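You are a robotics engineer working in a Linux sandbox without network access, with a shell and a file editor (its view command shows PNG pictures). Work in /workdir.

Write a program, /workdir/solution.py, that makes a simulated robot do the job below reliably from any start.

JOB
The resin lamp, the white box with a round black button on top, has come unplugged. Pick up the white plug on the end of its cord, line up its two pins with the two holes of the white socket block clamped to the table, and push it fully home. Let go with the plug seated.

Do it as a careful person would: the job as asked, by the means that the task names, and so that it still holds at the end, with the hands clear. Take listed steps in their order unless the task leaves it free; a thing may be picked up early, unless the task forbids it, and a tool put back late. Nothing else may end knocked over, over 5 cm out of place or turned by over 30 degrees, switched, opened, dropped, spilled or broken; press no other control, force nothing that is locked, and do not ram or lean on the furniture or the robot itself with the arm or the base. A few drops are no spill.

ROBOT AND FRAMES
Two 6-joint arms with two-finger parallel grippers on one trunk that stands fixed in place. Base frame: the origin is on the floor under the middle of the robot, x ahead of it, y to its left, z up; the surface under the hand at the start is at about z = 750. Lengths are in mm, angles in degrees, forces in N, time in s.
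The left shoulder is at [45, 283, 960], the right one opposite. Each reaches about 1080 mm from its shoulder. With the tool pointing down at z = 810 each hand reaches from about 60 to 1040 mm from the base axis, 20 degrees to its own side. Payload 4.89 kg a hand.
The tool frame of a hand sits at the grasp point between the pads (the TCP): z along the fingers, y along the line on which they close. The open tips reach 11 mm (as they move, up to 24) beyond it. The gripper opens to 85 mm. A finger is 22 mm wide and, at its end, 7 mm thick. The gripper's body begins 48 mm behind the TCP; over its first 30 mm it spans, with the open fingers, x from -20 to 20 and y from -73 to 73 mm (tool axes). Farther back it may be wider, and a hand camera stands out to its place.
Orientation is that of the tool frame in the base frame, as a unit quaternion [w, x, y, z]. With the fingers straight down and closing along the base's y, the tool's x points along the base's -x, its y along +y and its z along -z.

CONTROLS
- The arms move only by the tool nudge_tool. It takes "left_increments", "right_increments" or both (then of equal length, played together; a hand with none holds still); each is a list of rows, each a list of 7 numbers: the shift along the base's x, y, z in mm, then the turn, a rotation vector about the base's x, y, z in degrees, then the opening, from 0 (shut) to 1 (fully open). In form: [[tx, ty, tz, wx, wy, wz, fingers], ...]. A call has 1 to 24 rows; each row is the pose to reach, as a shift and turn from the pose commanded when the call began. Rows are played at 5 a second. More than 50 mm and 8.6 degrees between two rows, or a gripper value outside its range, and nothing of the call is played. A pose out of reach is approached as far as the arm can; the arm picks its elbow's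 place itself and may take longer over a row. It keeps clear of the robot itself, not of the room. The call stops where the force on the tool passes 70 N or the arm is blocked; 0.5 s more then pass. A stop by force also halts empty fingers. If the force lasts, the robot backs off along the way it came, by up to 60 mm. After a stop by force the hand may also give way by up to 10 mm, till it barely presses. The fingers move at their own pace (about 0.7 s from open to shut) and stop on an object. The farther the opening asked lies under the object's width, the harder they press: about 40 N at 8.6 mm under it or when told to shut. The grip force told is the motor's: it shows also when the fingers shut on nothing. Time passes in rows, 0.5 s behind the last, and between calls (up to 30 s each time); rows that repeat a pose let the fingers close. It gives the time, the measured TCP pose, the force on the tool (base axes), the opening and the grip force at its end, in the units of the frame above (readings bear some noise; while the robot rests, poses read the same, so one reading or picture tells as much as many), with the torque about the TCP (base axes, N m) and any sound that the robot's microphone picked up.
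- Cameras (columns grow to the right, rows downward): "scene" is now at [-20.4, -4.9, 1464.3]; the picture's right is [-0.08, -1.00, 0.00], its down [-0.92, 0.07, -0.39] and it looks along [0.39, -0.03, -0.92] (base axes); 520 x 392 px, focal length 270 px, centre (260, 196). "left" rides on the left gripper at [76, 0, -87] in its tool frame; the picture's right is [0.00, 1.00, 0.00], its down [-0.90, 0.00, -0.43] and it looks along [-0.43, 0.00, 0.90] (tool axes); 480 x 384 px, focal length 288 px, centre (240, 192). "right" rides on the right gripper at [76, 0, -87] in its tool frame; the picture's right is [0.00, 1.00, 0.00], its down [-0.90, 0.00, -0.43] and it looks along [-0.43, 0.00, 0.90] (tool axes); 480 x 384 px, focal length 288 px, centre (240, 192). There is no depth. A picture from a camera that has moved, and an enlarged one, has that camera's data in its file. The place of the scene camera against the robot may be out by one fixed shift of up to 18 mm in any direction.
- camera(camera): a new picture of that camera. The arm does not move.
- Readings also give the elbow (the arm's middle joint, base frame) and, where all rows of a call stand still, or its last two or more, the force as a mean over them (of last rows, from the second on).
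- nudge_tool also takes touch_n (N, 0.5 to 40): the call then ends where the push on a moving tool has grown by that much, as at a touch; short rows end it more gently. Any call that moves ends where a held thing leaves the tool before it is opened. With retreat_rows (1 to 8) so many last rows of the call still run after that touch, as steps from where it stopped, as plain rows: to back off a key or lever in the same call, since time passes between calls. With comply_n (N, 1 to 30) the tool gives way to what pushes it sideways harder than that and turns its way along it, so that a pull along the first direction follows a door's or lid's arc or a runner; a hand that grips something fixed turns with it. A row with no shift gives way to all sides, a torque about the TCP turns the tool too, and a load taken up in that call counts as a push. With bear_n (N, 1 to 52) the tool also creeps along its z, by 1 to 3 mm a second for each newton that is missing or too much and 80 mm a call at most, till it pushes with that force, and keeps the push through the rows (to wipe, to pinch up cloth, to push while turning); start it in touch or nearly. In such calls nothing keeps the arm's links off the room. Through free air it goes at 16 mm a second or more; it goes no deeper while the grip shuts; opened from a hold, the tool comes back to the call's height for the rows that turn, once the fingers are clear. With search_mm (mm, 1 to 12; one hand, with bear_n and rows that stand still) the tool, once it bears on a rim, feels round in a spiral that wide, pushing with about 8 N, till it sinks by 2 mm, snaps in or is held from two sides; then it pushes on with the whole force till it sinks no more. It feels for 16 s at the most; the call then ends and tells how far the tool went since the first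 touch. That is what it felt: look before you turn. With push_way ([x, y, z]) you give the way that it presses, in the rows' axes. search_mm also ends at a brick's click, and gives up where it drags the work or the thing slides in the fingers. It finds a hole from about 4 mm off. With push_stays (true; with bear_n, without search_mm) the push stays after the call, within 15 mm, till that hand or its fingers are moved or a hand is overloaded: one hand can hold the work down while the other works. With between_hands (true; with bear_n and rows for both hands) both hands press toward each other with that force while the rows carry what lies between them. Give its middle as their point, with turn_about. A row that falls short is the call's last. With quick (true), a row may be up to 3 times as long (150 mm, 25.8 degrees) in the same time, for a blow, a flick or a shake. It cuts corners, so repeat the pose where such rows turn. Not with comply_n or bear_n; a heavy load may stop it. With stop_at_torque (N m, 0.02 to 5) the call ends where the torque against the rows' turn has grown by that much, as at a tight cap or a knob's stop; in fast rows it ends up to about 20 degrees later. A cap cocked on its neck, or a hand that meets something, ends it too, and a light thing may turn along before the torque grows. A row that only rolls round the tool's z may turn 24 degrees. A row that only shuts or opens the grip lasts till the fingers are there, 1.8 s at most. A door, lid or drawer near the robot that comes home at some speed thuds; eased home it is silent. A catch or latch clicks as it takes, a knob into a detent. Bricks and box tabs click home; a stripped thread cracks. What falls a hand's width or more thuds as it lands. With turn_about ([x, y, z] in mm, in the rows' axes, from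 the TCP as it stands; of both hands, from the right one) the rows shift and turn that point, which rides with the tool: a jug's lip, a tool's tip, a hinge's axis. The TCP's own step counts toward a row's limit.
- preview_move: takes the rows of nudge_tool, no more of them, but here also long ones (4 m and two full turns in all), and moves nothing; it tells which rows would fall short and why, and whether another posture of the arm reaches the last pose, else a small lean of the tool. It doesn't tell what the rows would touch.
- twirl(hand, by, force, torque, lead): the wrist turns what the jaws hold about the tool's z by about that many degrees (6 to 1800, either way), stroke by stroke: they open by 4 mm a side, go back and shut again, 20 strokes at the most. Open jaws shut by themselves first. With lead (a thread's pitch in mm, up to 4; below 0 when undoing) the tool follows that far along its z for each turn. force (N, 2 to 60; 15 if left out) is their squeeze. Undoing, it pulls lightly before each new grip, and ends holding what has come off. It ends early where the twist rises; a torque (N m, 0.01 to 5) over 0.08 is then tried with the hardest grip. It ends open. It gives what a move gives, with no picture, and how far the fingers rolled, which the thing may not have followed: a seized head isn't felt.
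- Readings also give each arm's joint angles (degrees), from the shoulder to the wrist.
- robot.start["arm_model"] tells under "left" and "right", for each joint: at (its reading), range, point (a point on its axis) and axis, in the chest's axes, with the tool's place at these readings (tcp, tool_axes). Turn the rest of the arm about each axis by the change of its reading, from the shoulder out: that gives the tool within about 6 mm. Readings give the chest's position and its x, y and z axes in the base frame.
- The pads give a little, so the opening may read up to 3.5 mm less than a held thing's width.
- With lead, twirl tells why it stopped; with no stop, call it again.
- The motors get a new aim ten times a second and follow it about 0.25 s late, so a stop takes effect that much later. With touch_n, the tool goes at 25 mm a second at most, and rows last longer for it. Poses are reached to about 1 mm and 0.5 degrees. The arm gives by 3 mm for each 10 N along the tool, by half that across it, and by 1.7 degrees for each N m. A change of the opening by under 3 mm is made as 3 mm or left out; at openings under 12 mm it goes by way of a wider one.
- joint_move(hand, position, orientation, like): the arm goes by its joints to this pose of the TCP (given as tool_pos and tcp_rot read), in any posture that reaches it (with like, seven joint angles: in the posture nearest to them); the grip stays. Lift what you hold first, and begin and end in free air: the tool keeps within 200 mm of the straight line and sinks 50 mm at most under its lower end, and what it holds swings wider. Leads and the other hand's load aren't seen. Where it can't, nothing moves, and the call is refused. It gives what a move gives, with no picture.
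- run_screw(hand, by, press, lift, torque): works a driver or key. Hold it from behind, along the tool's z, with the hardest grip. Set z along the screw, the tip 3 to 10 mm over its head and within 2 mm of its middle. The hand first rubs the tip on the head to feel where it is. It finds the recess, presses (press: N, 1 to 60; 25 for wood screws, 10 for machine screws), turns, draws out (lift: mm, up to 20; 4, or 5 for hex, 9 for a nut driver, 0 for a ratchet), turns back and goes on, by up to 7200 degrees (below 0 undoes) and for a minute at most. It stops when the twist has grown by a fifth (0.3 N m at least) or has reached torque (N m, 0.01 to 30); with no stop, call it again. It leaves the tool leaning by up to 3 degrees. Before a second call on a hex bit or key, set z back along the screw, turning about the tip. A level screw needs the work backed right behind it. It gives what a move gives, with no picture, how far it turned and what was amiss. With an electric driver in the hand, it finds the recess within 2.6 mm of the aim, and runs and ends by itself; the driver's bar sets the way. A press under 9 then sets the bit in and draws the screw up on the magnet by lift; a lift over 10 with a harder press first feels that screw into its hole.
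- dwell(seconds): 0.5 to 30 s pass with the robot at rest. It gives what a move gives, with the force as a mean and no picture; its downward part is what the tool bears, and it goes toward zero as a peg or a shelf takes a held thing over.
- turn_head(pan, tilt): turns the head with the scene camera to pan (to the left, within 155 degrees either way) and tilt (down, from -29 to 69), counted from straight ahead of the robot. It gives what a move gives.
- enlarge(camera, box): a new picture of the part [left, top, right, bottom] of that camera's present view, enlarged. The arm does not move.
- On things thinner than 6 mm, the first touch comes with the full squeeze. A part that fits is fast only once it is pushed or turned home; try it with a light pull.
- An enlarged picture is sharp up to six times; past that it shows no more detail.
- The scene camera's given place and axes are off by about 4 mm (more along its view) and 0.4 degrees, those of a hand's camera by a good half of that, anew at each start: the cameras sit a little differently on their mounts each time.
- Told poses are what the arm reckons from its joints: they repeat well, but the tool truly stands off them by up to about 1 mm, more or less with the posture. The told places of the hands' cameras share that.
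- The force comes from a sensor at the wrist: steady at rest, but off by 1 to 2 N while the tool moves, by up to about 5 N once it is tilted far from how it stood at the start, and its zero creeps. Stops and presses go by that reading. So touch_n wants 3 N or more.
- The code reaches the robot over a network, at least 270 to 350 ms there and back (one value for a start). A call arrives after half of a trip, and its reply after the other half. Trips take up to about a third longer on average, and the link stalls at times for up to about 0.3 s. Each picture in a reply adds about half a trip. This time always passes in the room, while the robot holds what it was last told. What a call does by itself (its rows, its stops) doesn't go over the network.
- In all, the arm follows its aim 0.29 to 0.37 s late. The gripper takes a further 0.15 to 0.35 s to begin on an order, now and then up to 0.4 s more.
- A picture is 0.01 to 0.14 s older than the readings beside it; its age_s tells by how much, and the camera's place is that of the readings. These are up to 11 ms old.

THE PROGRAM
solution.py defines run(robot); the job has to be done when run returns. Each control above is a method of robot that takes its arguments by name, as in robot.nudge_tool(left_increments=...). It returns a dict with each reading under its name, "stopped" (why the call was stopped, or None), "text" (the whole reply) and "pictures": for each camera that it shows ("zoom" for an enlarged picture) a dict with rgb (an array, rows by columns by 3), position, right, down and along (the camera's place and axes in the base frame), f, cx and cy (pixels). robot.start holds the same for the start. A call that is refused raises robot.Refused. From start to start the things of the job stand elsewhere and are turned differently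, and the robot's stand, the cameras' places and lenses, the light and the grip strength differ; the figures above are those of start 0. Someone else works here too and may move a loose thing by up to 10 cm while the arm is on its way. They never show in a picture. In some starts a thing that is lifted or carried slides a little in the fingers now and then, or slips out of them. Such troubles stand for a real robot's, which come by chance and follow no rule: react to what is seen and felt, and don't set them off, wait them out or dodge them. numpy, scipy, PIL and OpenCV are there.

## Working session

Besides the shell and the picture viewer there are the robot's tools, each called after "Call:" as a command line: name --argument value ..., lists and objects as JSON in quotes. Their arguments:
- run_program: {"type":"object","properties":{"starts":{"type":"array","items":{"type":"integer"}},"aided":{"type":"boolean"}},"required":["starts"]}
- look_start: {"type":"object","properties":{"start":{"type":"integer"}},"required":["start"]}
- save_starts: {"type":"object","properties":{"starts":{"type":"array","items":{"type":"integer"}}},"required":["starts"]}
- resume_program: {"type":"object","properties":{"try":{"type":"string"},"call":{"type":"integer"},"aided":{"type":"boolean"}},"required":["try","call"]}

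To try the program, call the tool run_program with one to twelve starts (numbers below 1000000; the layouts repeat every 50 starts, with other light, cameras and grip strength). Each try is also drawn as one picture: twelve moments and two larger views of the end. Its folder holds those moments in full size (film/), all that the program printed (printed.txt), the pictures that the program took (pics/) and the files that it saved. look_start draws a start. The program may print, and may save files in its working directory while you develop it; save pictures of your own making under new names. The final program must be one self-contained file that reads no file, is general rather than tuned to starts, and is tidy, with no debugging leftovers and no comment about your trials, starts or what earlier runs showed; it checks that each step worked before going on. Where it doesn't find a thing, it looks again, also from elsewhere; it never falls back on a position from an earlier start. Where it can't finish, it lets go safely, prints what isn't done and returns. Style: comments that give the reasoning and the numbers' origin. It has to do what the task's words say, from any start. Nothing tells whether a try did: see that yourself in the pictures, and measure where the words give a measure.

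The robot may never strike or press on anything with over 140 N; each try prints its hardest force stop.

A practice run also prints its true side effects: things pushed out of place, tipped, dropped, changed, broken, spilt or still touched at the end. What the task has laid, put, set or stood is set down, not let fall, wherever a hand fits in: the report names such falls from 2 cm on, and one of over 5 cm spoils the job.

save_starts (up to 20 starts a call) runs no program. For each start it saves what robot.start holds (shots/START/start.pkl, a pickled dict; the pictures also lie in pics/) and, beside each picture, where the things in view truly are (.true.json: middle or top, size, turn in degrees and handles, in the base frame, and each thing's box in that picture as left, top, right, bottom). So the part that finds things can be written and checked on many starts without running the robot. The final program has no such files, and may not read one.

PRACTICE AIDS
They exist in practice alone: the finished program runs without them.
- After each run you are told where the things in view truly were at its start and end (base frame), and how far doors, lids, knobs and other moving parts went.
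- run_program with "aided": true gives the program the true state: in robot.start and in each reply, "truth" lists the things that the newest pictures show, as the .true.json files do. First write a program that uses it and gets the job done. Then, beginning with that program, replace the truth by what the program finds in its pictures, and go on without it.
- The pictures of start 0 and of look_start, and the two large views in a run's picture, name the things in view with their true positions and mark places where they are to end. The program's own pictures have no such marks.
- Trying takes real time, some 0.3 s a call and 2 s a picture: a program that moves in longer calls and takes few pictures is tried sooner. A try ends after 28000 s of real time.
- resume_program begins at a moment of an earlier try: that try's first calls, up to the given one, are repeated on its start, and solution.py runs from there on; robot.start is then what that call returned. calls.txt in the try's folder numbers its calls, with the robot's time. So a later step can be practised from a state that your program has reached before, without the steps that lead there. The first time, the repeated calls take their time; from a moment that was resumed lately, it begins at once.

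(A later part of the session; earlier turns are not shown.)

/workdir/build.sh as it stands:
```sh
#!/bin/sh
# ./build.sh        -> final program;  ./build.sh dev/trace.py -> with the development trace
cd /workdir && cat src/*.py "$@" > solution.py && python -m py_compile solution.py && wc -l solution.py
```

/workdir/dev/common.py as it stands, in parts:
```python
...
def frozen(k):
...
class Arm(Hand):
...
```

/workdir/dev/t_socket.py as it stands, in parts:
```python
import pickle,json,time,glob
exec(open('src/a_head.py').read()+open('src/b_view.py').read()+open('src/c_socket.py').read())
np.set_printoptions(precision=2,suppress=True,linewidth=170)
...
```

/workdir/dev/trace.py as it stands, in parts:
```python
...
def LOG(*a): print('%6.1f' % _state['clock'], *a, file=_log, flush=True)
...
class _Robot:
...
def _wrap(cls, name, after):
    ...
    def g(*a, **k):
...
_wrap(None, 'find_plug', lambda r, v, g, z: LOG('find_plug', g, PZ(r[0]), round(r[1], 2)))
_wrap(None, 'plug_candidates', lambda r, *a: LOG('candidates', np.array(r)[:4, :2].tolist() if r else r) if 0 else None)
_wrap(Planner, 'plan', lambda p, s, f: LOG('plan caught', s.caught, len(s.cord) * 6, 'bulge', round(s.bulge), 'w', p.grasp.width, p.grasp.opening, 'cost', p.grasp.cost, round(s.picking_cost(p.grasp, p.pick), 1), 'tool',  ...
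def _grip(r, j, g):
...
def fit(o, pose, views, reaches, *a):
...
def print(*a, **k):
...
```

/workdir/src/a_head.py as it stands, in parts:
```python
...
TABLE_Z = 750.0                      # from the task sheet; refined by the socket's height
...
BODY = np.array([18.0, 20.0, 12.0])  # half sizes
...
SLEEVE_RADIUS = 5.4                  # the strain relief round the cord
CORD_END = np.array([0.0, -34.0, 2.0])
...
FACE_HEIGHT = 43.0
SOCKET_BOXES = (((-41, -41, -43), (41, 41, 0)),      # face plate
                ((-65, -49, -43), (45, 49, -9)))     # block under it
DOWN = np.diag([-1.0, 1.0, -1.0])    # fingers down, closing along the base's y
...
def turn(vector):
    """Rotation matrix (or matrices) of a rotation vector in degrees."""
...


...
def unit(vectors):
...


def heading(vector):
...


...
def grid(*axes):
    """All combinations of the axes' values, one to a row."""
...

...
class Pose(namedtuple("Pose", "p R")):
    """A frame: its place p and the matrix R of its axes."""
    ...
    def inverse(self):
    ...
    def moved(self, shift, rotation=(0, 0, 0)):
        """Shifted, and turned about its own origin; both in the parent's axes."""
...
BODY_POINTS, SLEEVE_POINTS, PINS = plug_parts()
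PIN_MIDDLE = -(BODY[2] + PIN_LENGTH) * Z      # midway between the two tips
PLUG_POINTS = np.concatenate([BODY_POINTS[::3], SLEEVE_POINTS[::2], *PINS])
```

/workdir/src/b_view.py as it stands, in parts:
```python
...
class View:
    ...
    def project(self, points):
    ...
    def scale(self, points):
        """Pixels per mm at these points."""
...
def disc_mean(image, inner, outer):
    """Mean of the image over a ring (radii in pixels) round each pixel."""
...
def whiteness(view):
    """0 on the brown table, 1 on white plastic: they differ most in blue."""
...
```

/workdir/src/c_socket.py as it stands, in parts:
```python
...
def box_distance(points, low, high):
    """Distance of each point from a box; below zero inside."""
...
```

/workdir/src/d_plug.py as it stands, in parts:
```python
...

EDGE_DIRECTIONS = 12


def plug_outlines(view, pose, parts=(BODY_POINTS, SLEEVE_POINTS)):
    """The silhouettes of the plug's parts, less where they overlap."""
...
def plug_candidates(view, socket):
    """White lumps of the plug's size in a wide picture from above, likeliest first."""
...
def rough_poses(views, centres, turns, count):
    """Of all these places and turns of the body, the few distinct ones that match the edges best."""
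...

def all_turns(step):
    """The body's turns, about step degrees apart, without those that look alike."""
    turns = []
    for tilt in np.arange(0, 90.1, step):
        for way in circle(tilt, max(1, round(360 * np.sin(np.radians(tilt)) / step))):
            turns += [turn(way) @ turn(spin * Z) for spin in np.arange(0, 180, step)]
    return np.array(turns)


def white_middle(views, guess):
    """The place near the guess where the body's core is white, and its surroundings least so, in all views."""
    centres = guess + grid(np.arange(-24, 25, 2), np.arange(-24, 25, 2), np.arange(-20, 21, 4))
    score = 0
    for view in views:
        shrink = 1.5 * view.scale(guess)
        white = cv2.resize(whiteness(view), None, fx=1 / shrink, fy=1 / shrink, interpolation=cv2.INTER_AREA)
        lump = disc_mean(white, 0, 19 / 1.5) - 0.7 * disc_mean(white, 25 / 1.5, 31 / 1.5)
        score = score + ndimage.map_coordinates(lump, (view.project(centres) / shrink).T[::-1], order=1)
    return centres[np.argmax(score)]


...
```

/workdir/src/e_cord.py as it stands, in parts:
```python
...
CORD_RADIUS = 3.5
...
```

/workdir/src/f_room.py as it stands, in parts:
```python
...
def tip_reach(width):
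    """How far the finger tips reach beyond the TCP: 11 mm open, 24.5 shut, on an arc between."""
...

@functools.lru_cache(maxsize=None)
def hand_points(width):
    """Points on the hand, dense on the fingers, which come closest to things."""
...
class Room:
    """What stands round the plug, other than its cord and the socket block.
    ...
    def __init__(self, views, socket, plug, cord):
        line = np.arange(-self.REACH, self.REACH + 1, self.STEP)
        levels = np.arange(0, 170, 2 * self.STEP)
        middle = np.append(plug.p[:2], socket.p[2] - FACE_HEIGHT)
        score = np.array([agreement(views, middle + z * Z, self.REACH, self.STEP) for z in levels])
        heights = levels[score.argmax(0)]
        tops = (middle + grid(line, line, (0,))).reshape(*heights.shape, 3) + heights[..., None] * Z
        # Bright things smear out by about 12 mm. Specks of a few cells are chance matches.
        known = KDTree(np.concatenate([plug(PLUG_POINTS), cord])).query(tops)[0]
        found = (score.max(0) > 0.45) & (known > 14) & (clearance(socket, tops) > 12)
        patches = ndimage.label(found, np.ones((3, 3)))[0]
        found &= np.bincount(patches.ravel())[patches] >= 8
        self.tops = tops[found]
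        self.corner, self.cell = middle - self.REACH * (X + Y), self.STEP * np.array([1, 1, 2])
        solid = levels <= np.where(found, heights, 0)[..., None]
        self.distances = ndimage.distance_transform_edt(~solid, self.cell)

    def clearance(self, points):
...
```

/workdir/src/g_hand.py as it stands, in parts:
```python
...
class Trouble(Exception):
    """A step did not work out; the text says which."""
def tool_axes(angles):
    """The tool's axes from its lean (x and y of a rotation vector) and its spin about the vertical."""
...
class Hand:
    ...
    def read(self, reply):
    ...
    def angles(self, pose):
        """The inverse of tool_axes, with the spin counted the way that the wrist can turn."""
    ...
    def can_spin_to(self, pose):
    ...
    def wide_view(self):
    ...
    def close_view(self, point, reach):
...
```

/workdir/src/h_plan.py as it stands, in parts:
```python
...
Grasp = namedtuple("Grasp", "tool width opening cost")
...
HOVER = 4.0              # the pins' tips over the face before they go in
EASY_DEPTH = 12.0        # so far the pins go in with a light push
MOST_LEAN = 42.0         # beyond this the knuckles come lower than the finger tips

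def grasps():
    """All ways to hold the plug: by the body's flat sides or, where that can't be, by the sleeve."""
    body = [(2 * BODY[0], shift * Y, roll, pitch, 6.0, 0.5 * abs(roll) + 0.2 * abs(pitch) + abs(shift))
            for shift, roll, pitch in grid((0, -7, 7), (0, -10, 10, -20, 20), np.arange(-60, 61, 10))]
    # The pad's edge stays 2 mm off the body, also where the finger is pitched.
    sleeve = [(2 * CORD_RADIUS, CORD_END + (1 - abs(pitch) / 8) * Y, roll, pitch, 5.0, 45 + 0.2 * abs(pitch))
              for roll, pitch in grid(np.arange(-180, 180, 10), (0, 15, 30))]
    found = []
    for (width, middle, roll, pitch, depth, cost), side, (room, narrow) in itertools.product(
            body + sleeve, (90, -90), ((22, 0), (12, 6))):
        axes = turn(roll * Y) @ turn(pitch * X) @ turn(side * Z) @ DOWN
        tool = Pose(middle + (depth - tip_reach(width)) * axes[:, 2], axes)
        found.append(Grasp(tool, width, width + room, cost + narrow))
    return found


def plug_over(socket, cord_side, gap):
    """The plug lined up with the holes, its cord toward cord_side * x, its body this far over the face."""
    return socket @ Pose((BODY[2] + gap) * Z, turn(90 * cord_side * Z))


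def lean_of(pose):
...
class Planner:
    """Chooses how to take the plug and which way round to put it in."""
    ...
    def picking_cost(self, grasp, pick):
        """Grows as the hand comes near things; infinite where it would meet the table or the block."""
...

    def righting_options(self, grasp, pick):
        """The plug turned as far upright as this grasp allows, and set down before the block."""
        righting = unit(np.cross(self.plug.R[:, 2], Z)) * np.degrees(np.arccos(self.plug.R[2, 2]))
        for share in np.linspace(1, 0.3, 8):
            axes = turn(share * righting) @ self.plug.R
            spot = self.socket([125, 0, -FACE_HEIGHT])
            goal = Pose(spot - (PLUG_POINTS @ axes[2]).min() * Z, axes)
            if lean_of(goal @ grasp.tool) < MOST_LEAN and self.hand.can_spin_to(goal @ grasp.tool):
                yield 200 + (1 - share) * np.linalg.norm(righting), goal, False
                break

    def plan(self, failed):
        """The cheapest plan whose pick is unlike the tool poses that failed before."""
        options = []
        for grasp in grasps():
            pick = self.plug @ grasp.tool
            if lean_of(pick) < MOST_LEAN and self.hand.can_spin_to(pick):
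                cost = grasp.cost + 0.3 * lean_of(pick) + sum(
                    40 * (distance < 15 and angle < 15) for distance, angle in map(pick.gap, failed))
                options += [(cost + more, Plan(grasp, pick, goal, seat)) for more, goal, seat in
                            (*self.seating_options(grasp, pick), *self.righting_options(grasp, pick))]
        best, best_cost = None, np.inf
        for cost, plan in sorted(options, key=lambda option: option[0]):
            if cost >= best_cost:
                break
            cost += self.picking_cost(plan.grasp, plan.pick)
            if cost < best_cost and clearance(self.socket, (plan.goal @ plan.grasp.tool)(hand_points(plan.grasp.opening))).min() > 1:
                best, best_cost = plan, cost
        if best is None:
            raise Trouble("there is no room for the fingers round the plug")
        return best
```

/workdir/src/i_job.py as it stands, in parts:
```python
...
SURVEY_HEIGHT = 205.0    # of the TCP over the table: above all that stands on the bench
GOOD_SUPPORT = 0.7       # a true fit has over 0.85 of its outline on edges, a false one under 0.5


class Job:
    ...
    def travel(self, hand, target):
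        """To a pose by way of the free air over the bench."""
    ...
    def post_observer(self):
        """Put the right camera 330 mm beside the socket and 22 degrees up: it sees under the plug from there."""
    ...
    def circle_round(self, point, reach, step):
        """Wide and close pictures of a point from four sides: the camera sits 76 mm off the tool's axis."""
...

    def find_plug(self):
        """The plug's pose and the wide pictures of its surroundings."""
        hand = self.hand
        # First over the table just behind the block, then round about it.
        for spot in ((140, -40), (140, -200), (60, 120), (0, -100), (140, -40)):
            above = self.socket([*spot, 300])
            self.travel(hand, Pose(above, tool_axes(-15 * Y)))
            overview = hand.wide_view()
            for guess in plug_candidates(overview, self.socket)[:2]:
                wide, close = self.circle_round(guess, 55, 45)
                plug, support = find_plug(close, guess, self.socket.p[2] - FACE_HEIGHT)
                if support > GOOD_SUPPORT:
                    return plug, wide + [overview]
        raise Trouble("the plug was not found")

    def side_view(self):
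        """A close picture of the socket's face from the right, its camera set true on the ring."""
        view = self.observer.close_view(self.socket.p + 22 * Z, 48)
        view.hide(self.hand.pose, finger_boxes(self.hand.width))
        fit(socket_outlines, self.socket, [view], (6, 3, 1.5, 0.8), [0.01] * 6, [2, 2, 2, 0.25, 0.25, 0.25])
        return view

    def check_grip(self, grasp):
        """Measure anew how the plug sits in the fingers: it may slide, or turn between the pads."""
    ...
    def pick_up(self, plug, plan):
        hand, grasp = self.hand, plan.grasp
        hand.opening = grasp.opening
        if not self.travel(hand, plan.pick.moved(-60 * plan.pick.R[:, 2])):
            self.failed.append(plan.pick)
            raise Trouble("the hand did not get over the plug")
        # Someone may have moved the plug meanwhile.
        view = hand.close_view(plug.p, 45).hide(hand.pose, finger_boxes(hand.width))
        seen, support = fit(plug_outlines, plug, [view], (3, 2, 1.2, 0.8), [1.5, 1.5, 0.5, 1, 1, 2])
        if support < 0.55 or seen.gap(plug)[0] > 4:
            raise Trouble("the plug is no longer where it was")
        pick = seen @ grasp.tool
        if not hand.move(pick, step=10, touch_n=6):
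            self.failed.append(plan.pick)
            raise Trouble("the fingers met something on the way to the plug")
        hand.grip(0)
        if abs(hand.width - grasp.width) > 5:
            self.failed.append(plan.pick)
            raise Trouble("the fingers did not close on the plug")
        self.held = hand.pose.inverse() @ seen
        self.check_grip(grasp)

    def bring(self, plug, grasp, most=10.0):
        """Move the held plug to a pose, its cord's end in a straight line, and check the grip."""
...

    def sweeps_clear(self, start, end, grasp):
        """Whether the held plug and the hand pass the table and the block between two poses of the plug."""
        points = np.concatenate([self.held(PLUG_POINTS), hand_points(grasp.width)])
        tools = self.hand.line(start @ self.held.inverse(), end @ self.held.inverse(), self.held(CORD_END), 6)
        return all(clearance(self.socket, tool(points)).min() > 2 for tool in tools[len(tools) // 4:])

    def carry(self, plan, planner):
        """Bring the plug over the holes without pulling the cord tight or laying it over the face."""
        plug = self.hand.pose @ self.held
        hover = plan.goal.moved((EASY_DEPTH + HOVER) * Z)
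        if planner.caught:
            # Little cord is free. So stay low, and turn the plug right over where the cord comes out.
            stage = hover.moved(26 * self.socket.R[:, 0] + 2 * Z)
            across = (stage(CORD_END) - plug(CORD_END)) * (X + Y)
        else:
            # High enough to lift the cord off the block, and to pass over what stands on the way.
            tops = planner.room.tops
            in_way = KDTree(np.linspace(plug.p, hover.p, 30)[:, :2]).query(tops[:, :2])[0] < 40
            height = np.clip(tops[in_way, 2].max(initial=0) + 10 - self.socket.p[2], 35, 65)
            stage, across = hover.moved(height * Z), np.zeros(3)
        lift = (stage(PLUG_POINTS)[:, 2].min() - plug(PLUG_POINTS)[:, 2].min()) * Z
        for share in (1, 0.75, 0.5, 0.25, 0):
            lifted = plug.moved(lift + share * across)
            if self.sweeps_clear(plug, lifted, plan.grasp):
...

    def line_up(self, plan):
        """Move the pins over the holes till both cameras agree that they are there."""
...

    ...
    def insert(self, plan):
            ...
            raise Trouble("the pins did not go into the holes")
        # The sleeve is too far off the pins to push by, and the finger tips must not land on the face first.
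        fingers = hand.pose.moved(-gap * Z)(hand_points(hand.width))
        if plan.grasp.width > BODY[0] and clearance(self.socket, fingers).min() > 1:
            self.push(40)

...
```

```bash
cd /workdir && cp -r src src_v011 && python - <<'E'
import re
def sub(path,old,new):
    s=open(path).read(); assert s.count(old)==1,(path,old,s.count(old)); open(path,'w').write(s.replace(old,new))
def between(path,a,b,new):
    s=open(path).read(); i=s.index(a); j=s.index(b,i) if b else len(s); open(path,'w').write(s[:i]+new+s[j:])

between('src/d_plug.py','def white_middle',None,'''def by_whiteness(views, centres):
    """These places, first those where the body's core is white, and its surroundings least so, in all views."""
    score = 0
    for view in views:
        shrink = 1.5 * view.scale(centres.mean(0))
        white = cv2.resize(whiteness(view), None, fx=1 / shrink, fy=1 / shrink, interpolation=cv2.INTER_AREA)
        lump = disc_mean(white, 0, 19 / 1.5) - 0.7 * disc_mean(white, 25 / 1.5, 31 / 1.5)
        score = score + ndimage.map_coordinates(lump, (view.project(centres) / shrink).T[::-1], order=1)
    return centres[np.argsort(-score)]


def best_of(fits):
    return max(fits, key=lambda found: found[1])


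def find_body(views, centres):
    """The body's pose at one of these places, and its support."""
    centres = by_whiteness(views, centres)
    # Whiteness is a quick guide on the table, but none where the plug lies on something white.
    for part in (centres[:250], centres[:3000]):
        body, support = best_of(fit(body_outline, pose, views, (4, 3, 2, 1.5, 0.8), FREE)
                                for pose in rough_poses(views, part, all_turns(15), 5))
        if support > GOOD_SUPPORT:
            break
    return body, support


def find_plug(views, guess, table_z):
    """The plug's pose from close pictures taken from several sides, and its support."""
    line = np.arange(-20, 21, 2.5)
    body, _ = find_body(views, guess + grid(line, line, np.arange(-28, 29, 4)))
    # Only the sleeve, which sits off the middle, and the table, which the pins
    # cannot be under, tell the body's four look-alike turns apart.
    poses = [body] + [body @ Pose(np.zeros(3), turn(180 * axis)) for axis in (X, Y, Z)]
    poses = [pose for pose in poses if pose(PLUG_POINTS)[:, 2].min() > table_z - 5] or poses
    return best_of(fit(plug_outlines, pose, views, (0.8, 0.6), FREE) for pose in poses)
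''')
sub('src/d_plug.py','EDGE_DIRECTIONS = 12\n','''EDGE_DIRECTIONS = 12
FREE = [5, 5, 5, 15, 15, 15]         # spread of a pose that the pictures alone decide
GOOD_SUPPORT = 0.7                   # a true fit has over 0.85 of its outline on edges, a false one under 0.5
''')
sub('src/d_plug.py','def all_turns','@functools.lru_cache(maxsize=None)\ndef all_turns')
sub('src/i_job.py','GOOD_SUPPORT = 0.7       # a true fit has over 0.85 of its outline on edges, a false one under 0.5\n','')

sub('src/f_room.py','''        known = KDTree(np.concatenate([plug(PLUG_POINTS), cord])).query(tops)[0]
        found = (score.max(0) > 0.45) & (known > 14) & (clearance(socket, tops) > 12)
''','''        known = np.min([KDTree(cord).query(tops)[0] - CORD_RADIUS, clearance(socket, tops),
                        box_distance(plug.inverse()(tops), *PLUG_BOX)], 0)
        found = (score.max(0) > 0.45) & (known > 12) & (np.abs(tops - middle)[..., :2].max(2) < self.REACH - 9)
''')
sub('src/a_head.py','PLUG_POINTS = np.concatenate([BODY_POINTS[::3], SLEEVE_POINTS[::2], *PINS])\n','''PLUG_POINTS = np.concatenate([BODY_POINTS[::3], SLEEVE_POINTS[::2], *PINS])
PLUG_BOX = PLUG_POINTS.min(0), PLUG_POINTS.max(0)
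''')

between('src/h_plan.py','def grasps','def plug_over','''def holds():
    """Ways to hold the body: the width held, the point between the tips, the turn from upright, the cost."""
    # Across the two flat sides. The pads' corners alone hold it where the fingers are rolled against them.
    for shift, roll, pitch, depth in grid((0, -7, 7), (0, -10, 10), np.arange(-180, 180, 10), (6, 1)):
        axes = turn(roll * Y) @ turn(pitch * X) @ turn(90 * Z)
        cost = abs(shift) + 1.5 * abs(roll) + 0.1 * min(abs(pitch), 60) + 2 * (6 - depth)
        yield 2 * BODY[0], shift * Y - depth * axes[:, 2], axes, cost
    # Across front and back, 1 mm clear of the sleeve: for a plug that lies on its side or close to something.
    for side, tilt in grid((1, -1), np.arange(-30, 211, 15)):
        axes = turn(side * tilt * Y)
        beside = side * np.sign(90 - tilt) * (SLEEVE_RADIUS + 12) * axes[:, 0] - 8 * axes[:, 2]
        over = (SLEEVE_RADIUS + 1) * axes[:, 2]
        yield 2 * BODY[1], CORD_END * Z + (over if abs(tilt - 90) < 45 else beside), axes, 30 + 0.1 * min(abs(tilt), 60)


def grasps():
    """Each hold with the hand either way round, and opened amply or barely."""
    for (width, tips, axes, cost), spin, (room, more) in itertools.product(
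            holds(), (0, 180), ((22, 0), (14, 4), (8, 12))):
        tool = Pose(tips + tip_reach(width) * axes[:, 2], axes @ turn(spin * Z) @ DOWN)
        yield Grasp(tool, width, width + room, cost + more)


''')

between('src/i_job.py','    def find_plug','    def side_view','''    def find_plug(self):
        """The plug's pose and the wide pictures of its surroundings."""
        hand = self.hand
        line = np.arange(-30, 31, 2.5)
        # First over the table just beyond the block, then round about it. The lean turns the camera downward.
        for spot in ((160, -60), (240, -220), (60, 120), (20, -120), (160, -60)):
            self.travel(hand, Pose(self.socket([*spot, 280]), tool_axes(15 * Y)))
            overview = hand.wide_view()
            for guess in plug_candidates(overview, self.socket):
                body, support = find_body([hand.close_view(guess, 60)], guess + grid(line, line, (-10, 10)))
                if support > 0.6:
                    wide, close = self.circle_round(body.p, 55, 45)
                    plug, support = find_plug(close, body.p, self.socket.p[2] - FACE_HEIGHT)
                    if support > GOOD_SUPPORT:
                        return plug, wide + [overview]
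                    break
        raise Trouble("the plug was not found")

''')
E
cat > dev/t_plan.py <<'E'
exec(open('dev/common.py').read())
for k in sys.argv[1:]:
    S,plug,cord,views,sv=frozen(k); t=time.time(); room=Room(views,S,plug,cord); t1=time.time(); P=Planner(Arm(),S,plug,cord,room)
    p=P.plan([]); g=p.grasp
    print(k,S.inverse()(plug.p).round(),'hd',round(heading(plug.R[:,0])),(plug.R[:2,2]*57).round(),'C' if P.caught else 'F','w',g.width,g.opening,'cost',round(g.cost),round(P.picking_cost(g,p.pick)),'tips',g.tool(tip_reach(g.width)*Z).round(),'pick',P.hand.angles(p.pick).round(),'place',P.hand.angles(p.goal@g.tool).round(),'cord',round(heading(-p.goal.R[:,1])),p.seat,'t %.1f %.1f'%(t1-t,time.time()-t1))
E
python dev/t_plan.py 4 5 10 13 26
```

```text
4 [ 56. -73. -15.] hd 172 [-41.  -5.] C w 40.0 54.0 cost 36 0 tips [-15.   0. -10.] pick [  6. -31.  -3.] place [ 15.  -0. -90.] cord 0 True t 1.0 0.3
5 [ 47. -82. -17.] hd -91 [-32.   1.] F w 36.0 44.0 cost 36 15 tips [ 1.  5. -6.] pick [-10. -14.  -6.] place [-10.  20.  -2.] cord 180 True t 0.9 1.1
10 [228. -17. -12.] hd -165 [ 0. -1.] F w 40.0 62.0 cost 30 0 tips [17.  0. -6.] pick [ 1.  0. 15.] place [-0. -0. 90.] cord 180 True t 1.0 0.6
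13 [ 70.   5. -12.] hd 17 [-1.  3.] C w 40.0 62.0 cost 30 0 tips [17.  0. -6.] pick [-3. -1. 17.] place [-0.  0. 90.] cord 0 True t 0.9 0.5
26 [ 17.  82. -12.] hd 48 [-2. -3.] C w 36.0 50.0 cost 11 9 tips [ 0.  7. -6.] pick [  3.  -2. -42.] place [ 0. -0.  0.] cord 0 True t 1.1 0.3
```

```bash
cd /workdir && cat > dev/ed.py <<'E'
def sub(path,old,new):
    s=open(path).read(); assert s.count(old)==1,(path,old,s.count(old)); open(path,'w').write(s.replace(old,new))
def between(path,a,b,new):
    s=open(path).read(); i=s.index(a); j=s.index(b,i) if b else len(s); open(path,'w').write(s[:i]+new+s[j:])
E
python - <<'E'
exec(open('dev/ed.py').read())
between('src/h_plan.py','    def righting_options','    def plan(','''    def free_spot(self):
        """A place on the table near the plug, with room round it and within a caught cord's reach."""
        line = np.arange(-100, 101, 10)
        spots = self.plug.p * (X + Y) + grid(line, line, (self.socket.p[2] - FACE_HEIGHT + 5,))
        local = self.socket.inverse()(spots)
        room = np.min([box_distance(local, *SOCKET_BOXES[1]), self.room.clearance(spots), local[:, 0]], 0)
        stretch = np.maximum(np.linalg.norm(spots - self.cord[-1], axis=1) - 60, 0) * self.caught
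        return spots[np.argmax(np.minimum(room, 60) - stretch - 0.2 * np.linalg.norm(spots - self.plug.p, axis=1))]

    def righting_options(self, grasp, spot):
        """The plug turned as far upright as this grasp allows, and set down at a spot."""
        righting = unit(np.cross(self.plug.R[:, 2], Z)) * np.degrees(np.arccos(self.plug.R[2, 2]))
        for share in np.linspace(1, 0.2, 9):
            axes = turn(share * righting) @ self.plug.R
            goal = Pose(spot - (PLUG_POINTS @ axes[2]).min() * Z, axes)
            if lean_of(goal @ grasp.tool) < MOST_LEAN and self.hand.can_spin_to(goal @ grasp.tool):
                yield 100 + (1 - share) * np.linalg.norm(righting), goal, False
                break

''')
sub('src/h_plan.py','        options = []\n','        options, spot = [], self.free_spot()\n')
sub('src/h_plan.py','self.righting_options(grasp, pick)','self.righting_options(grasp, spot)')
open('src/h_plan.py','a').write('''
    def sweeps_clear(self, start, end, held):
        """Whether the held plug and the hand pass the table and the block between two poses of the plug."""
        points = np.concatenate([held(PLUG_POINTS), hand_points(self.hand.width)])
        tools = self.hand.line(start @ held.inverse(), end @ held.inverse(), held(CORD_END), 6)
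        return all(clearance(self.socket, tool(points)).min() > 2 for tool in tools[len(tools) // 4:])

    def route(self, held, hover, higher):
        """Two poses of the plug: lifted, and turned to go in. The cord must not get tight or lie over the face."""
        plug = self.hand.pose @ held

        def level_with(pose, other):
            return pose.moved((other(PLUG_POINTS)[:, 2].min() - pose(PLUG_POINTS)[:, 2].min()) * Z)

        if not self.caught:
            # High enough to lift the cord off the block, and to pass over what stands on the way.
            tops = self.room.tops
            in_way = KDTree(np.linspace(plug.p, hover.p, 30)[:, :2]).query(tops[:, :2])[0] < 40
            height = np.clip(tops[in_way, 2].max(initial=0) + 10 - self.socket.p[2], 35, 65)
            stage = hover.moved((height + higher) * Z)
            return level_with(plug, stage), stage
        # Little cord is free. So stay low, and keep the cord's end over the place where it comes out.
        stage = hover.moved(26 * self.socket.R[:, 0] + 2 * Z)
        line = np.arange(-48, 49, 8)
        tools = [self.hand.pose] + self.hand.line(self.hand.pose, stage @ held.inverse())
        lifted = [level_with(tool @ held, stage) for tool in tools[:len(tools) // 2:2]]
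        ways = [pose.moved((stage(CORD_END) - pose(CORD_END)) * (X + Y) + shift)
                for pose in lifted for shift in grid(line, line, (0,))]
        # The stiff cord runs straight on for a little way from the sleeve.
        ways.sort(key=lambda way: np.linalg.norm(way(CORD_END - 12 * Y) - stage(CORD_END) * (X + Y) - TABLE_Z * Z))
        return next((way for way in ways if self.sweeps_clear(plug, way, held) and self.sweeps_clear(way, stage, held)),
                    lifted[0]), stage
''')
between('src/i_job.py','    def sweeps_clear','    def line_up','''    def carry(self, plan, planner):
        """Bring the plug near the holes. Where it is held back, measure the grip and go on from there."""
        hover = plan.goal.moved((EASY_DEPTH + HOVER) * Z)
        # A free cord may drag the lamp along; a caught one is stiff, and takes a firmer pull to bend.
        for number, force in enumerate((14, 14, 20, 20) if planner.caught else (7, 7, 7, 10)):
            if all(self.bring(pose, plan.grasp, force) for pose in planner.route(self.held, hover, 15 * number)):
                break
        else:
            raise Trouble("the cord or something else held the plug back")
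        self.post_observer()
        self.check_grip(plan.grasp)

''')
sub('src/i_job.py','''        # The sleeve is too far off the pins to push by, and the finger tips must not land on the face first.
''','''        # The finger tips must not land on the face first.
''')
sub('src/i_job.py','if plan.grasp.width > BODY[0] and clearance','if clearance')
sub('src/i_job.py','abs(hand.width - grasp.width) > 5','not -5 < hand.width - grasp.width < 7')
sub('dev/trace.py',"_wrap(None, 'plug_candidates', lambda r, *a: LOG('candidates', np.array(r)[:4, :2].tolist() if r else r) if 0 else None)","_wrap(None, 'find_body', lambda r, v, c: LOG('look', r[0].p.round(), round(r[1], 2)) if len(v) == 1 else None)")
sub('dev/trace.py',"'tool', p.grasp.tool.p,","'tips', p.grasp.tool(tip_reach(p.grasp.width) * Z),")
sub('src/f_room.py','cval=50','cval=60')
E
python dev/t_plan.py 4 5 && ./build.sh dev/trace.py
```

```text
4 [ 56. -73. -15.] hd 172 [-41.  -5.] C w 40.0 54.0 cost 36 0 tips [-15.   0. -10.] pick [  6. -31.  -3.] place [ 15.  -0. -90.] cord 0 True t 1.0 0.3
5 [ 47. -82. -17.] hd -91 [-32.   1.] F w 36.0 44.0 cost 36 15 tips [ 1.  5. -6.] pick [-10. -14.  -6.] place [-10.  20.  -2.] cord 180 True t 1.0 1.1
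1254 solution.py
```

Call:
run_program --starts '[4,10,13,24]'

```text
start 4: the program ran to its end; ended at 1137 s after 632 calls; force stops 0; side effects: none; picture: runs/012_start4/film.png
truly, at the start (base frame, mm): resin lamp plug middle [418.0, 38.0, 772.0], turned 172.0 degrees; socket middle [355.0, 110.0, 782.0], turned 90.0 degrees; resin lamp button middle [490.0, -90.0, 843.0], slid to -0.0 (shut 0.0, open 2.0); back roller middle [656.0, 195.0, 855.0], turned to 0.0 degrees (shut 0.0, open 360.0); sponge middle [665.0, 15.0, 766.0]; resin lamp middle [455.0, -140.0, 795.0], turned 90.0 degrees; clay roller crank middle [684.0, 243.0, 874.0], turned to 0.0 degrees (shut 0.0, open 360.0); resin lamp drawer middle [492.0, -140.0, 774.0], slid to 0.0 (shut 0.0, open 100.0); resin lamp cord middle [403.0, 43.0, 765.0]; pink polymer clay slab middle [790.0, 20.0, 754.0], turned 96.0 degrees; resin pot lid middle [578.0, -259.0, 779.0], turned 90.0 degrees; rinsing cup middle [725.0, -222.0, 788.0], turned 90.0 degrees; resin pot middle [578.0, -259.0, 765.0], turned 90.0 degrees; green paint pot lid middle [601.0, -319.0, 779.0], turned 90.0 degrees; green paint pot middle [601.0, -319.0, 765.0], turned 90.0 degrees; yellow clay ball middle [684.0, -300.0, 763.0]
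truly, at the end (base frame, mm): resin lamp plug middle [353.0, 111.0, 810.0], turned 91.0 degrees; socket middle [355.0, 110.0, 782.0], turned 90.0 degrees; rinsing cup middle [725.0, -222.0, 788.0], turned 90.0 degrees; sponge middle [665.0, 15.0, 766.0]; pink polymer clay slab middle [790.0, 20.0, 754.0], turned 96.0 degrees; clay disc middle [789.0, -271.0, 754.0], turned 90.0 degrees; paint brush middle [426.0, -535.0, 837.0], turned 90.0 degrees; paint brush middle [391.0, -506.0, 837.0], turned 90.0 degrees; paint brush middle [384.0, -550.0, 838.0], turned 91.0 degrees; yellow clay ball middle [684.0, -300.0, 763.0]; resin pot lid middle [578.0, -259.0, 779.0], turned 90.0 degrees; resin lamp button middle [490.0, -90.0, 843.0], slid to -0.0 (shut 0.0, open 2.0); banding wheel plate middle [435.0, -365.0, 800.0], turned to -0.0 degrees (shut 0.0, open 360.0); resin pot middle [578.0, -259.0, 765.0], turned 90.0 degrees; clay disc middle [790.0, -341.0, 754.0], turned 90.0 degrees; green paint pot lid middle [601.0, -319.0, 779.0], turned 90.0 degrees
truly, parts that move: resin lamp button slides from 0 (shut) to 2 (open) mm: -0 at the start, -0 to -0 on the way, -0 at the end; back roller turns from 0 (shut) to 360 (open) degrees: 0 at the start, 0 to 0 on the way, 0 at the end; clay roller crank turns from 0 (shut) to 360 (open) degrees: 0 at the start, 0 to 0 on the way, 0 at the end; resin lamp drawer slides from 0 (shut) to 100 (open) mm: 0 at the start, 0 to 0 on the way, 0 at the end; banding wheel plate turns from 0 (shut) to 360 (open) degrees: -0 at the start, -0 to -0 on the way, -0 at the end
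Starting over: the plug did not stay in the socket.
Starting over: the plug was not found.
Starting over: the plug was not found.
Starting over: the plug was not found.
Starting over: the plug was not found.
Starting over: the plug was not found.
The plug is not in the socket: all attempts are used up.

start 10: the program ran to its end; ended at 129 s after 72 calls; force stops 0; side effects: none; picture: runs/012_start10/film.png
truly, at the start (base frame, mm): resin lamp plug middle [533.0, 42.0, 771.0], turned -165.0 degrees; socket middle [305.0, 60.0, 782.0], turned 90.0 degrees; clay roller crank middle [634.0, 193.0, 874.0], turned to 0.0 degrees (shut 0.0, open 360.0); resin lamp button middle [440.0, -140.0, 843.0], slid to -0.0 (shut 0.0, open 2.0); back roller middle [606.0, 145.0, 855.0], turned to 0.0 degrees (shut 0.0, open 360.0); resin lamp middle [405.0, -190.0, 795.0], turned 90.0 degrees; sponge middle [615.0, -35.0, 766.0]; resin lamp drawer middle [442.0, -190.0, 774.0], slid to 0.0 (shut 0.0, open 100.0); resin lamp cord middle [449.0, 21.0, 762.0]; rinsing cup middle [675.0, -272.0, 788.0], turned 90.0 degrees; resin pot lid middle [528.0, -309.0, 779.0], turned 90.0 degrees; resin pot middle [528.0, -309.0, 765.0], turned 90.0 degrees; pink polymer clay slab middle [740.0, -30.0, 754.0], turned 96.0 degrees; green paint pot lid middle [551.0, -369.0, 779.0], turned 90.0 degrees; yellow clay ball middle [634.0, -350.0, 763.0]; green paint pot middle [551.0, -369.0, 765.0], turned 90.0 degrees
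truly, at the end (base frame, mm): resin lamp plug middle [305.0, 60.0, 796.0], turned -90.0 degrees; socket middle [305.0, 60.0, 782.0], turned 90.0 degrees; resin lamp middle [406.0, -183.0, 795.0], turned 89.0 degrees; resin lamp cord middle [313.0, 0.0, 788.0]; resin lamp drawer middle [444.0, -183.0, 774.0], slid to 0.0 (shut 0.0, open 100.0); resin pot lid middle [528.0, -309.0, 779.0], turned 90.0 degrees; banding wheel plate middle [385.0, -415.0, 800.0], turned to -0.0 degrees (shut 0.0, open 360.0); back roller middle [606.0, 145.0, 855.0], turned to 0.0 degrees (shut 0.0, open 360.0); banding wheel middle [385.0, -415.0, 770.0], turned 90.0 degrees; sponge middle [615.0, -35.0, 766.0]; green paint pot lid middle [551.0, -369.0, 779.0], turned 90.0 degrees; clay roller crank middle [634.0, 193.0, 874.0], turned to 0.0 degrees (shut 0.0, open 360.0); rinsing cup middle [675.0, -272.0, 788.0], turned 90.0 degrees; yellow clay ball middle [634.0, -350.0, 763.0]
truly, parts that move: clay roller crank turns from 0 (shut) to 360 (open) degrees: 0 at the start, 0 to 0 on the way, 0 at the end; resin lamp button slides from 0 (shut) to 2 (open) mm: -0 at the start, -0 to -0 on the way, -0 at the end; back roller turns from 0 (shut) to 360 (open) degrees: 0 at the start, 0 to 0 on the way, 0 at the end; resin lamp drawer slides from 0 (shut) to 100 (open) mm: 0 at the start, 0 to 0 on the way, 0 at the end; banding wheel plate turns from 0 (shut) to 360 (open) degrees: -0 at the start, -0 to -0 on the way, -0 at the end
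The plug is home.

start 13: the program ran to its end; ended at 118 s after 66 calls; force stops 0; side effects: none; picture: runs/012_start13/film.png
truly, at the start (base frame, mm): resin lamp plug middle [325.0, 65.0, 771.0], turned 17.0 degrees; socket middle [255.0, 60.0, 782.0], turned 90.0 degrees; clay roller crank middle [584.0, 193.0, 874.0], turned to 0.0 degrees (shut 0.0, open 360.0); back roller middle [556.0, 145.0, 855.0], turned to 0.0 degrees (shut 0.0, open 360.0); resin lamp button middle [390.0, -140.0, 843.0], slid to -0.0 (shut 0.0, open 2.0); sponge middle [565.0, -35.0, 766.0]; pink polymer clay slab middle [690.0, -30.0, 754.0], turned 96.0 degrees; resin lamp middle [355.0, -190.0, 795.0], turned 90.0 degrees; resin lamp drawer middle [392.0, -190.0, 774.0], slid to 0.0 (shut 0.0, open 100.0); rinsing cup middle [625.0, -272.0, 788.0], turned 90.0 degrees; resin pot lid middle [478.0, -309.0, 779.0], turned 90.0 degrees; resin lamp cord middle [307.0, -11.0, 761.0]; resin pot middle [478.0, -309.0, 765.0], turned 90.0 degrees; yellow clay ball middle [584.0, -350.0, 763.0]; green paint pot lid middle [501.0, -369.0, 779.0], turned 90.0 degrees
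truly, at the end (base frame, mm): resin lamp plug middle [255.0, 60.0, 796.0], turned 90.0 degrees; socket middle [255.0, 60.0, 782.0], turned 90.0 degrees; resin lamp button middle [390.0, -140.0, 843.0], slid to -0.0 (shut 0.0, open 2.0); resin lamp middle [355.0, -190.0, 795.0], turned 90.0 degrees; resin lamp cord middle [298.0, 0.0, 768.0]; resin lamp drawer middle [392.0, -190.0, 774.0], slid to 0.0 (shut 0.0, open 100.0); banding wheel plate middle [335.0, -415.0, 800.0], turned to -0.0 degrees (shut 0.0, open 360.0); resin pot lid middle [478.0, -309.0, 779.0], turned 90.0 degrees; back roller middle [556.0, 145.0, 855.0], turned to 0.0 degrees (shut 0.0, open 360.0); banding wheel middle [335.0, -415.0, 770.0], turned 90.0 degrees; clay roller crank middle [584.0, 193.0, 874.0], turned to 0.0 degrees (shut 0.0, open 360.0); sponge middle [565.0, -35.0, 766.0]; green paint pot lid middle [501.0, -369.0, 779.0], turned 90.0 degrees; green paint pot middle [501.0, -369.0, 765.0], turned 90.0 degrees; rinsing cup middle [625.0, -272.0, 788.0], turned 90.0 degrees; yellow clay ball middle [584.0, -350.0, 763.0]
truly, parts that move: clay roller crank turns from 0 (shut) to 360 (open) degrees: 0 at the start, 0 to 0 on the way, 0 at the end; back roller turns from 0 (shut) to 360 (open) degrees: 0 at the start, 0 to 0 on the way, 0 at the end; resin lamp button slides from 0 (shut) to 2 (open) mm: -0 at the start, -0 to -0 on the way, -0 at the end; resin lamp drawer slides from 0 (shut) to 100 (open) mm: 0 at the start, 0 to 0 on the way, 0 at the end; banding wheel plate turns from 0 (shut) to 360 (open) degrees: -0 at the start, -0 to -0 on the way, -0 at the end
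The plug is home.

start 24: the program ran to its end; ended at 1314 s after 672 calls; force stops 0; side effects: none; picture: runs/012_start24/film.png
truly, at the start (base frame, mm): resin lamp plug middle [489.0, -165.0, 770.0], turned -34.0 degrees; socket middle [255.0, 60.0, 782.0], turned 90.0 degrees; clay roller crank middle [584.0, 193.0, 874.0], turned to 0.0 degrees (shut 0.0, open 360.0); back roller middle [556.0, 145.0, 855.0], turned to 0.0 degrees (shut 0.0, open 360.0); rinsing cup middle [625.0, -272.0, 788.0], turned 90.0 degrees; yellow clay ball middle [584.0, -350.0, 763.0]; resin pot lid middle [478.0, -309.0, 779.0], turned 90.0 degrees; green paint pot lid middle [501.0, -369.0, 779.0], turned 90.0 degrees; green paint pot middle [501.0, -369.0, 765.0], turned 90.0 degrees; clay disc middle [690.0, -320.0, 754.0], turned 90.0 degrees; blue paint pot lid middle [472.0, -438.0, 779.0], turned 90.0 degrees; clay disc middle [690.0, -390.0, 754.0], turned 90.0 degrees; blue paint pot middle [472.0, -438.0, 765.0], turned 90.0 degrees; resin lamp button middle [390.0, -140.0, 843.0], slid to -0.0 (shut 0.0, open 2.0); red paint pot lid middle [512.0, -492.0, 779.0], turned 90.0 degrees; red paint pot middle [512.0, -492.0, 765.0], turned 90.0 degrees
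truly, at the end (base frame, mm): resin lamp plug middle [489.0, -165.0, 770.0], turned -34.0 degrees; socket middle [255.0, 60.0, 782.0], turned 90.0 degrees; rinsing cup middle [625.0, -272.0, 788.0], turned 90.0 degrees; pink polymer clay slab middle [690.0, -30.0, 754.0], turned 96.0 degrees; sponge middle [565.0, -35.0, 766.0]; clay disc middle [690.0, -320.0, 754.0], turned 90.0 degrees; yellow clay ball middle [584.0, -350.0, 763.0]; resin pot lid middle [478.0, -309.0, 779.0], turned 90.0 degrees; resin lamp button middle [390.0, -140.0, 843.0], slid to -0.0 (shut 0.0, open 2.0); blue paint pot lid middle [472.0, -438.0, 779.0], turned 90.0 degrees; resin pot middle [478.0, -309.0, 765.0], turned 90.0 degrees; clay disc middle [690.0, -390.0, 754.0], turned 90.0 degrees; red paint pot lid middle [512.0, -492.0, 779.0], turned 90.0 degrees; resin lamp cord middle [418.0, -107.0, 774.0]; paint brush middle [326.0, -584.0, 837.0], turned 90.0 degrees; green paint pot lid middle [501.0, -369.0, 779.0], turned 90.0 degrees
truly, parts that move: clay roller crank turns from 0 (shut) to 360 (open) degrees: 0 at the start, 0 to 0 on the way, 0 at the end; back roller turns from 0 (shut) to 360 (open) degrees: 0 at the start, 0 to 0 on the way, 0 at the end; resin lamp button slides from 0 (shut) to 2 (open) mm: -0 at the start, -0 to -0 on the way, -0 at the end; banding wheel plate turns from 0 (shut) to 360 (open) degrees: -0 at the start, -0 to -0 on the way, -0 at the end; resin lamp drawer slides from 0 (shut) to 100 (open) mm: 0 at the start, 0 to 0 on the way, 0 at the end
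Starting over: the plug was not found.
Starting over: the plug was not found.
Starting over: the plug was not found.
Starting over: the plug was not found.
Starting over: the plug was not found.
Starting over: the plug was not found.
The plug is not in the socket: all attempts are used up.
```

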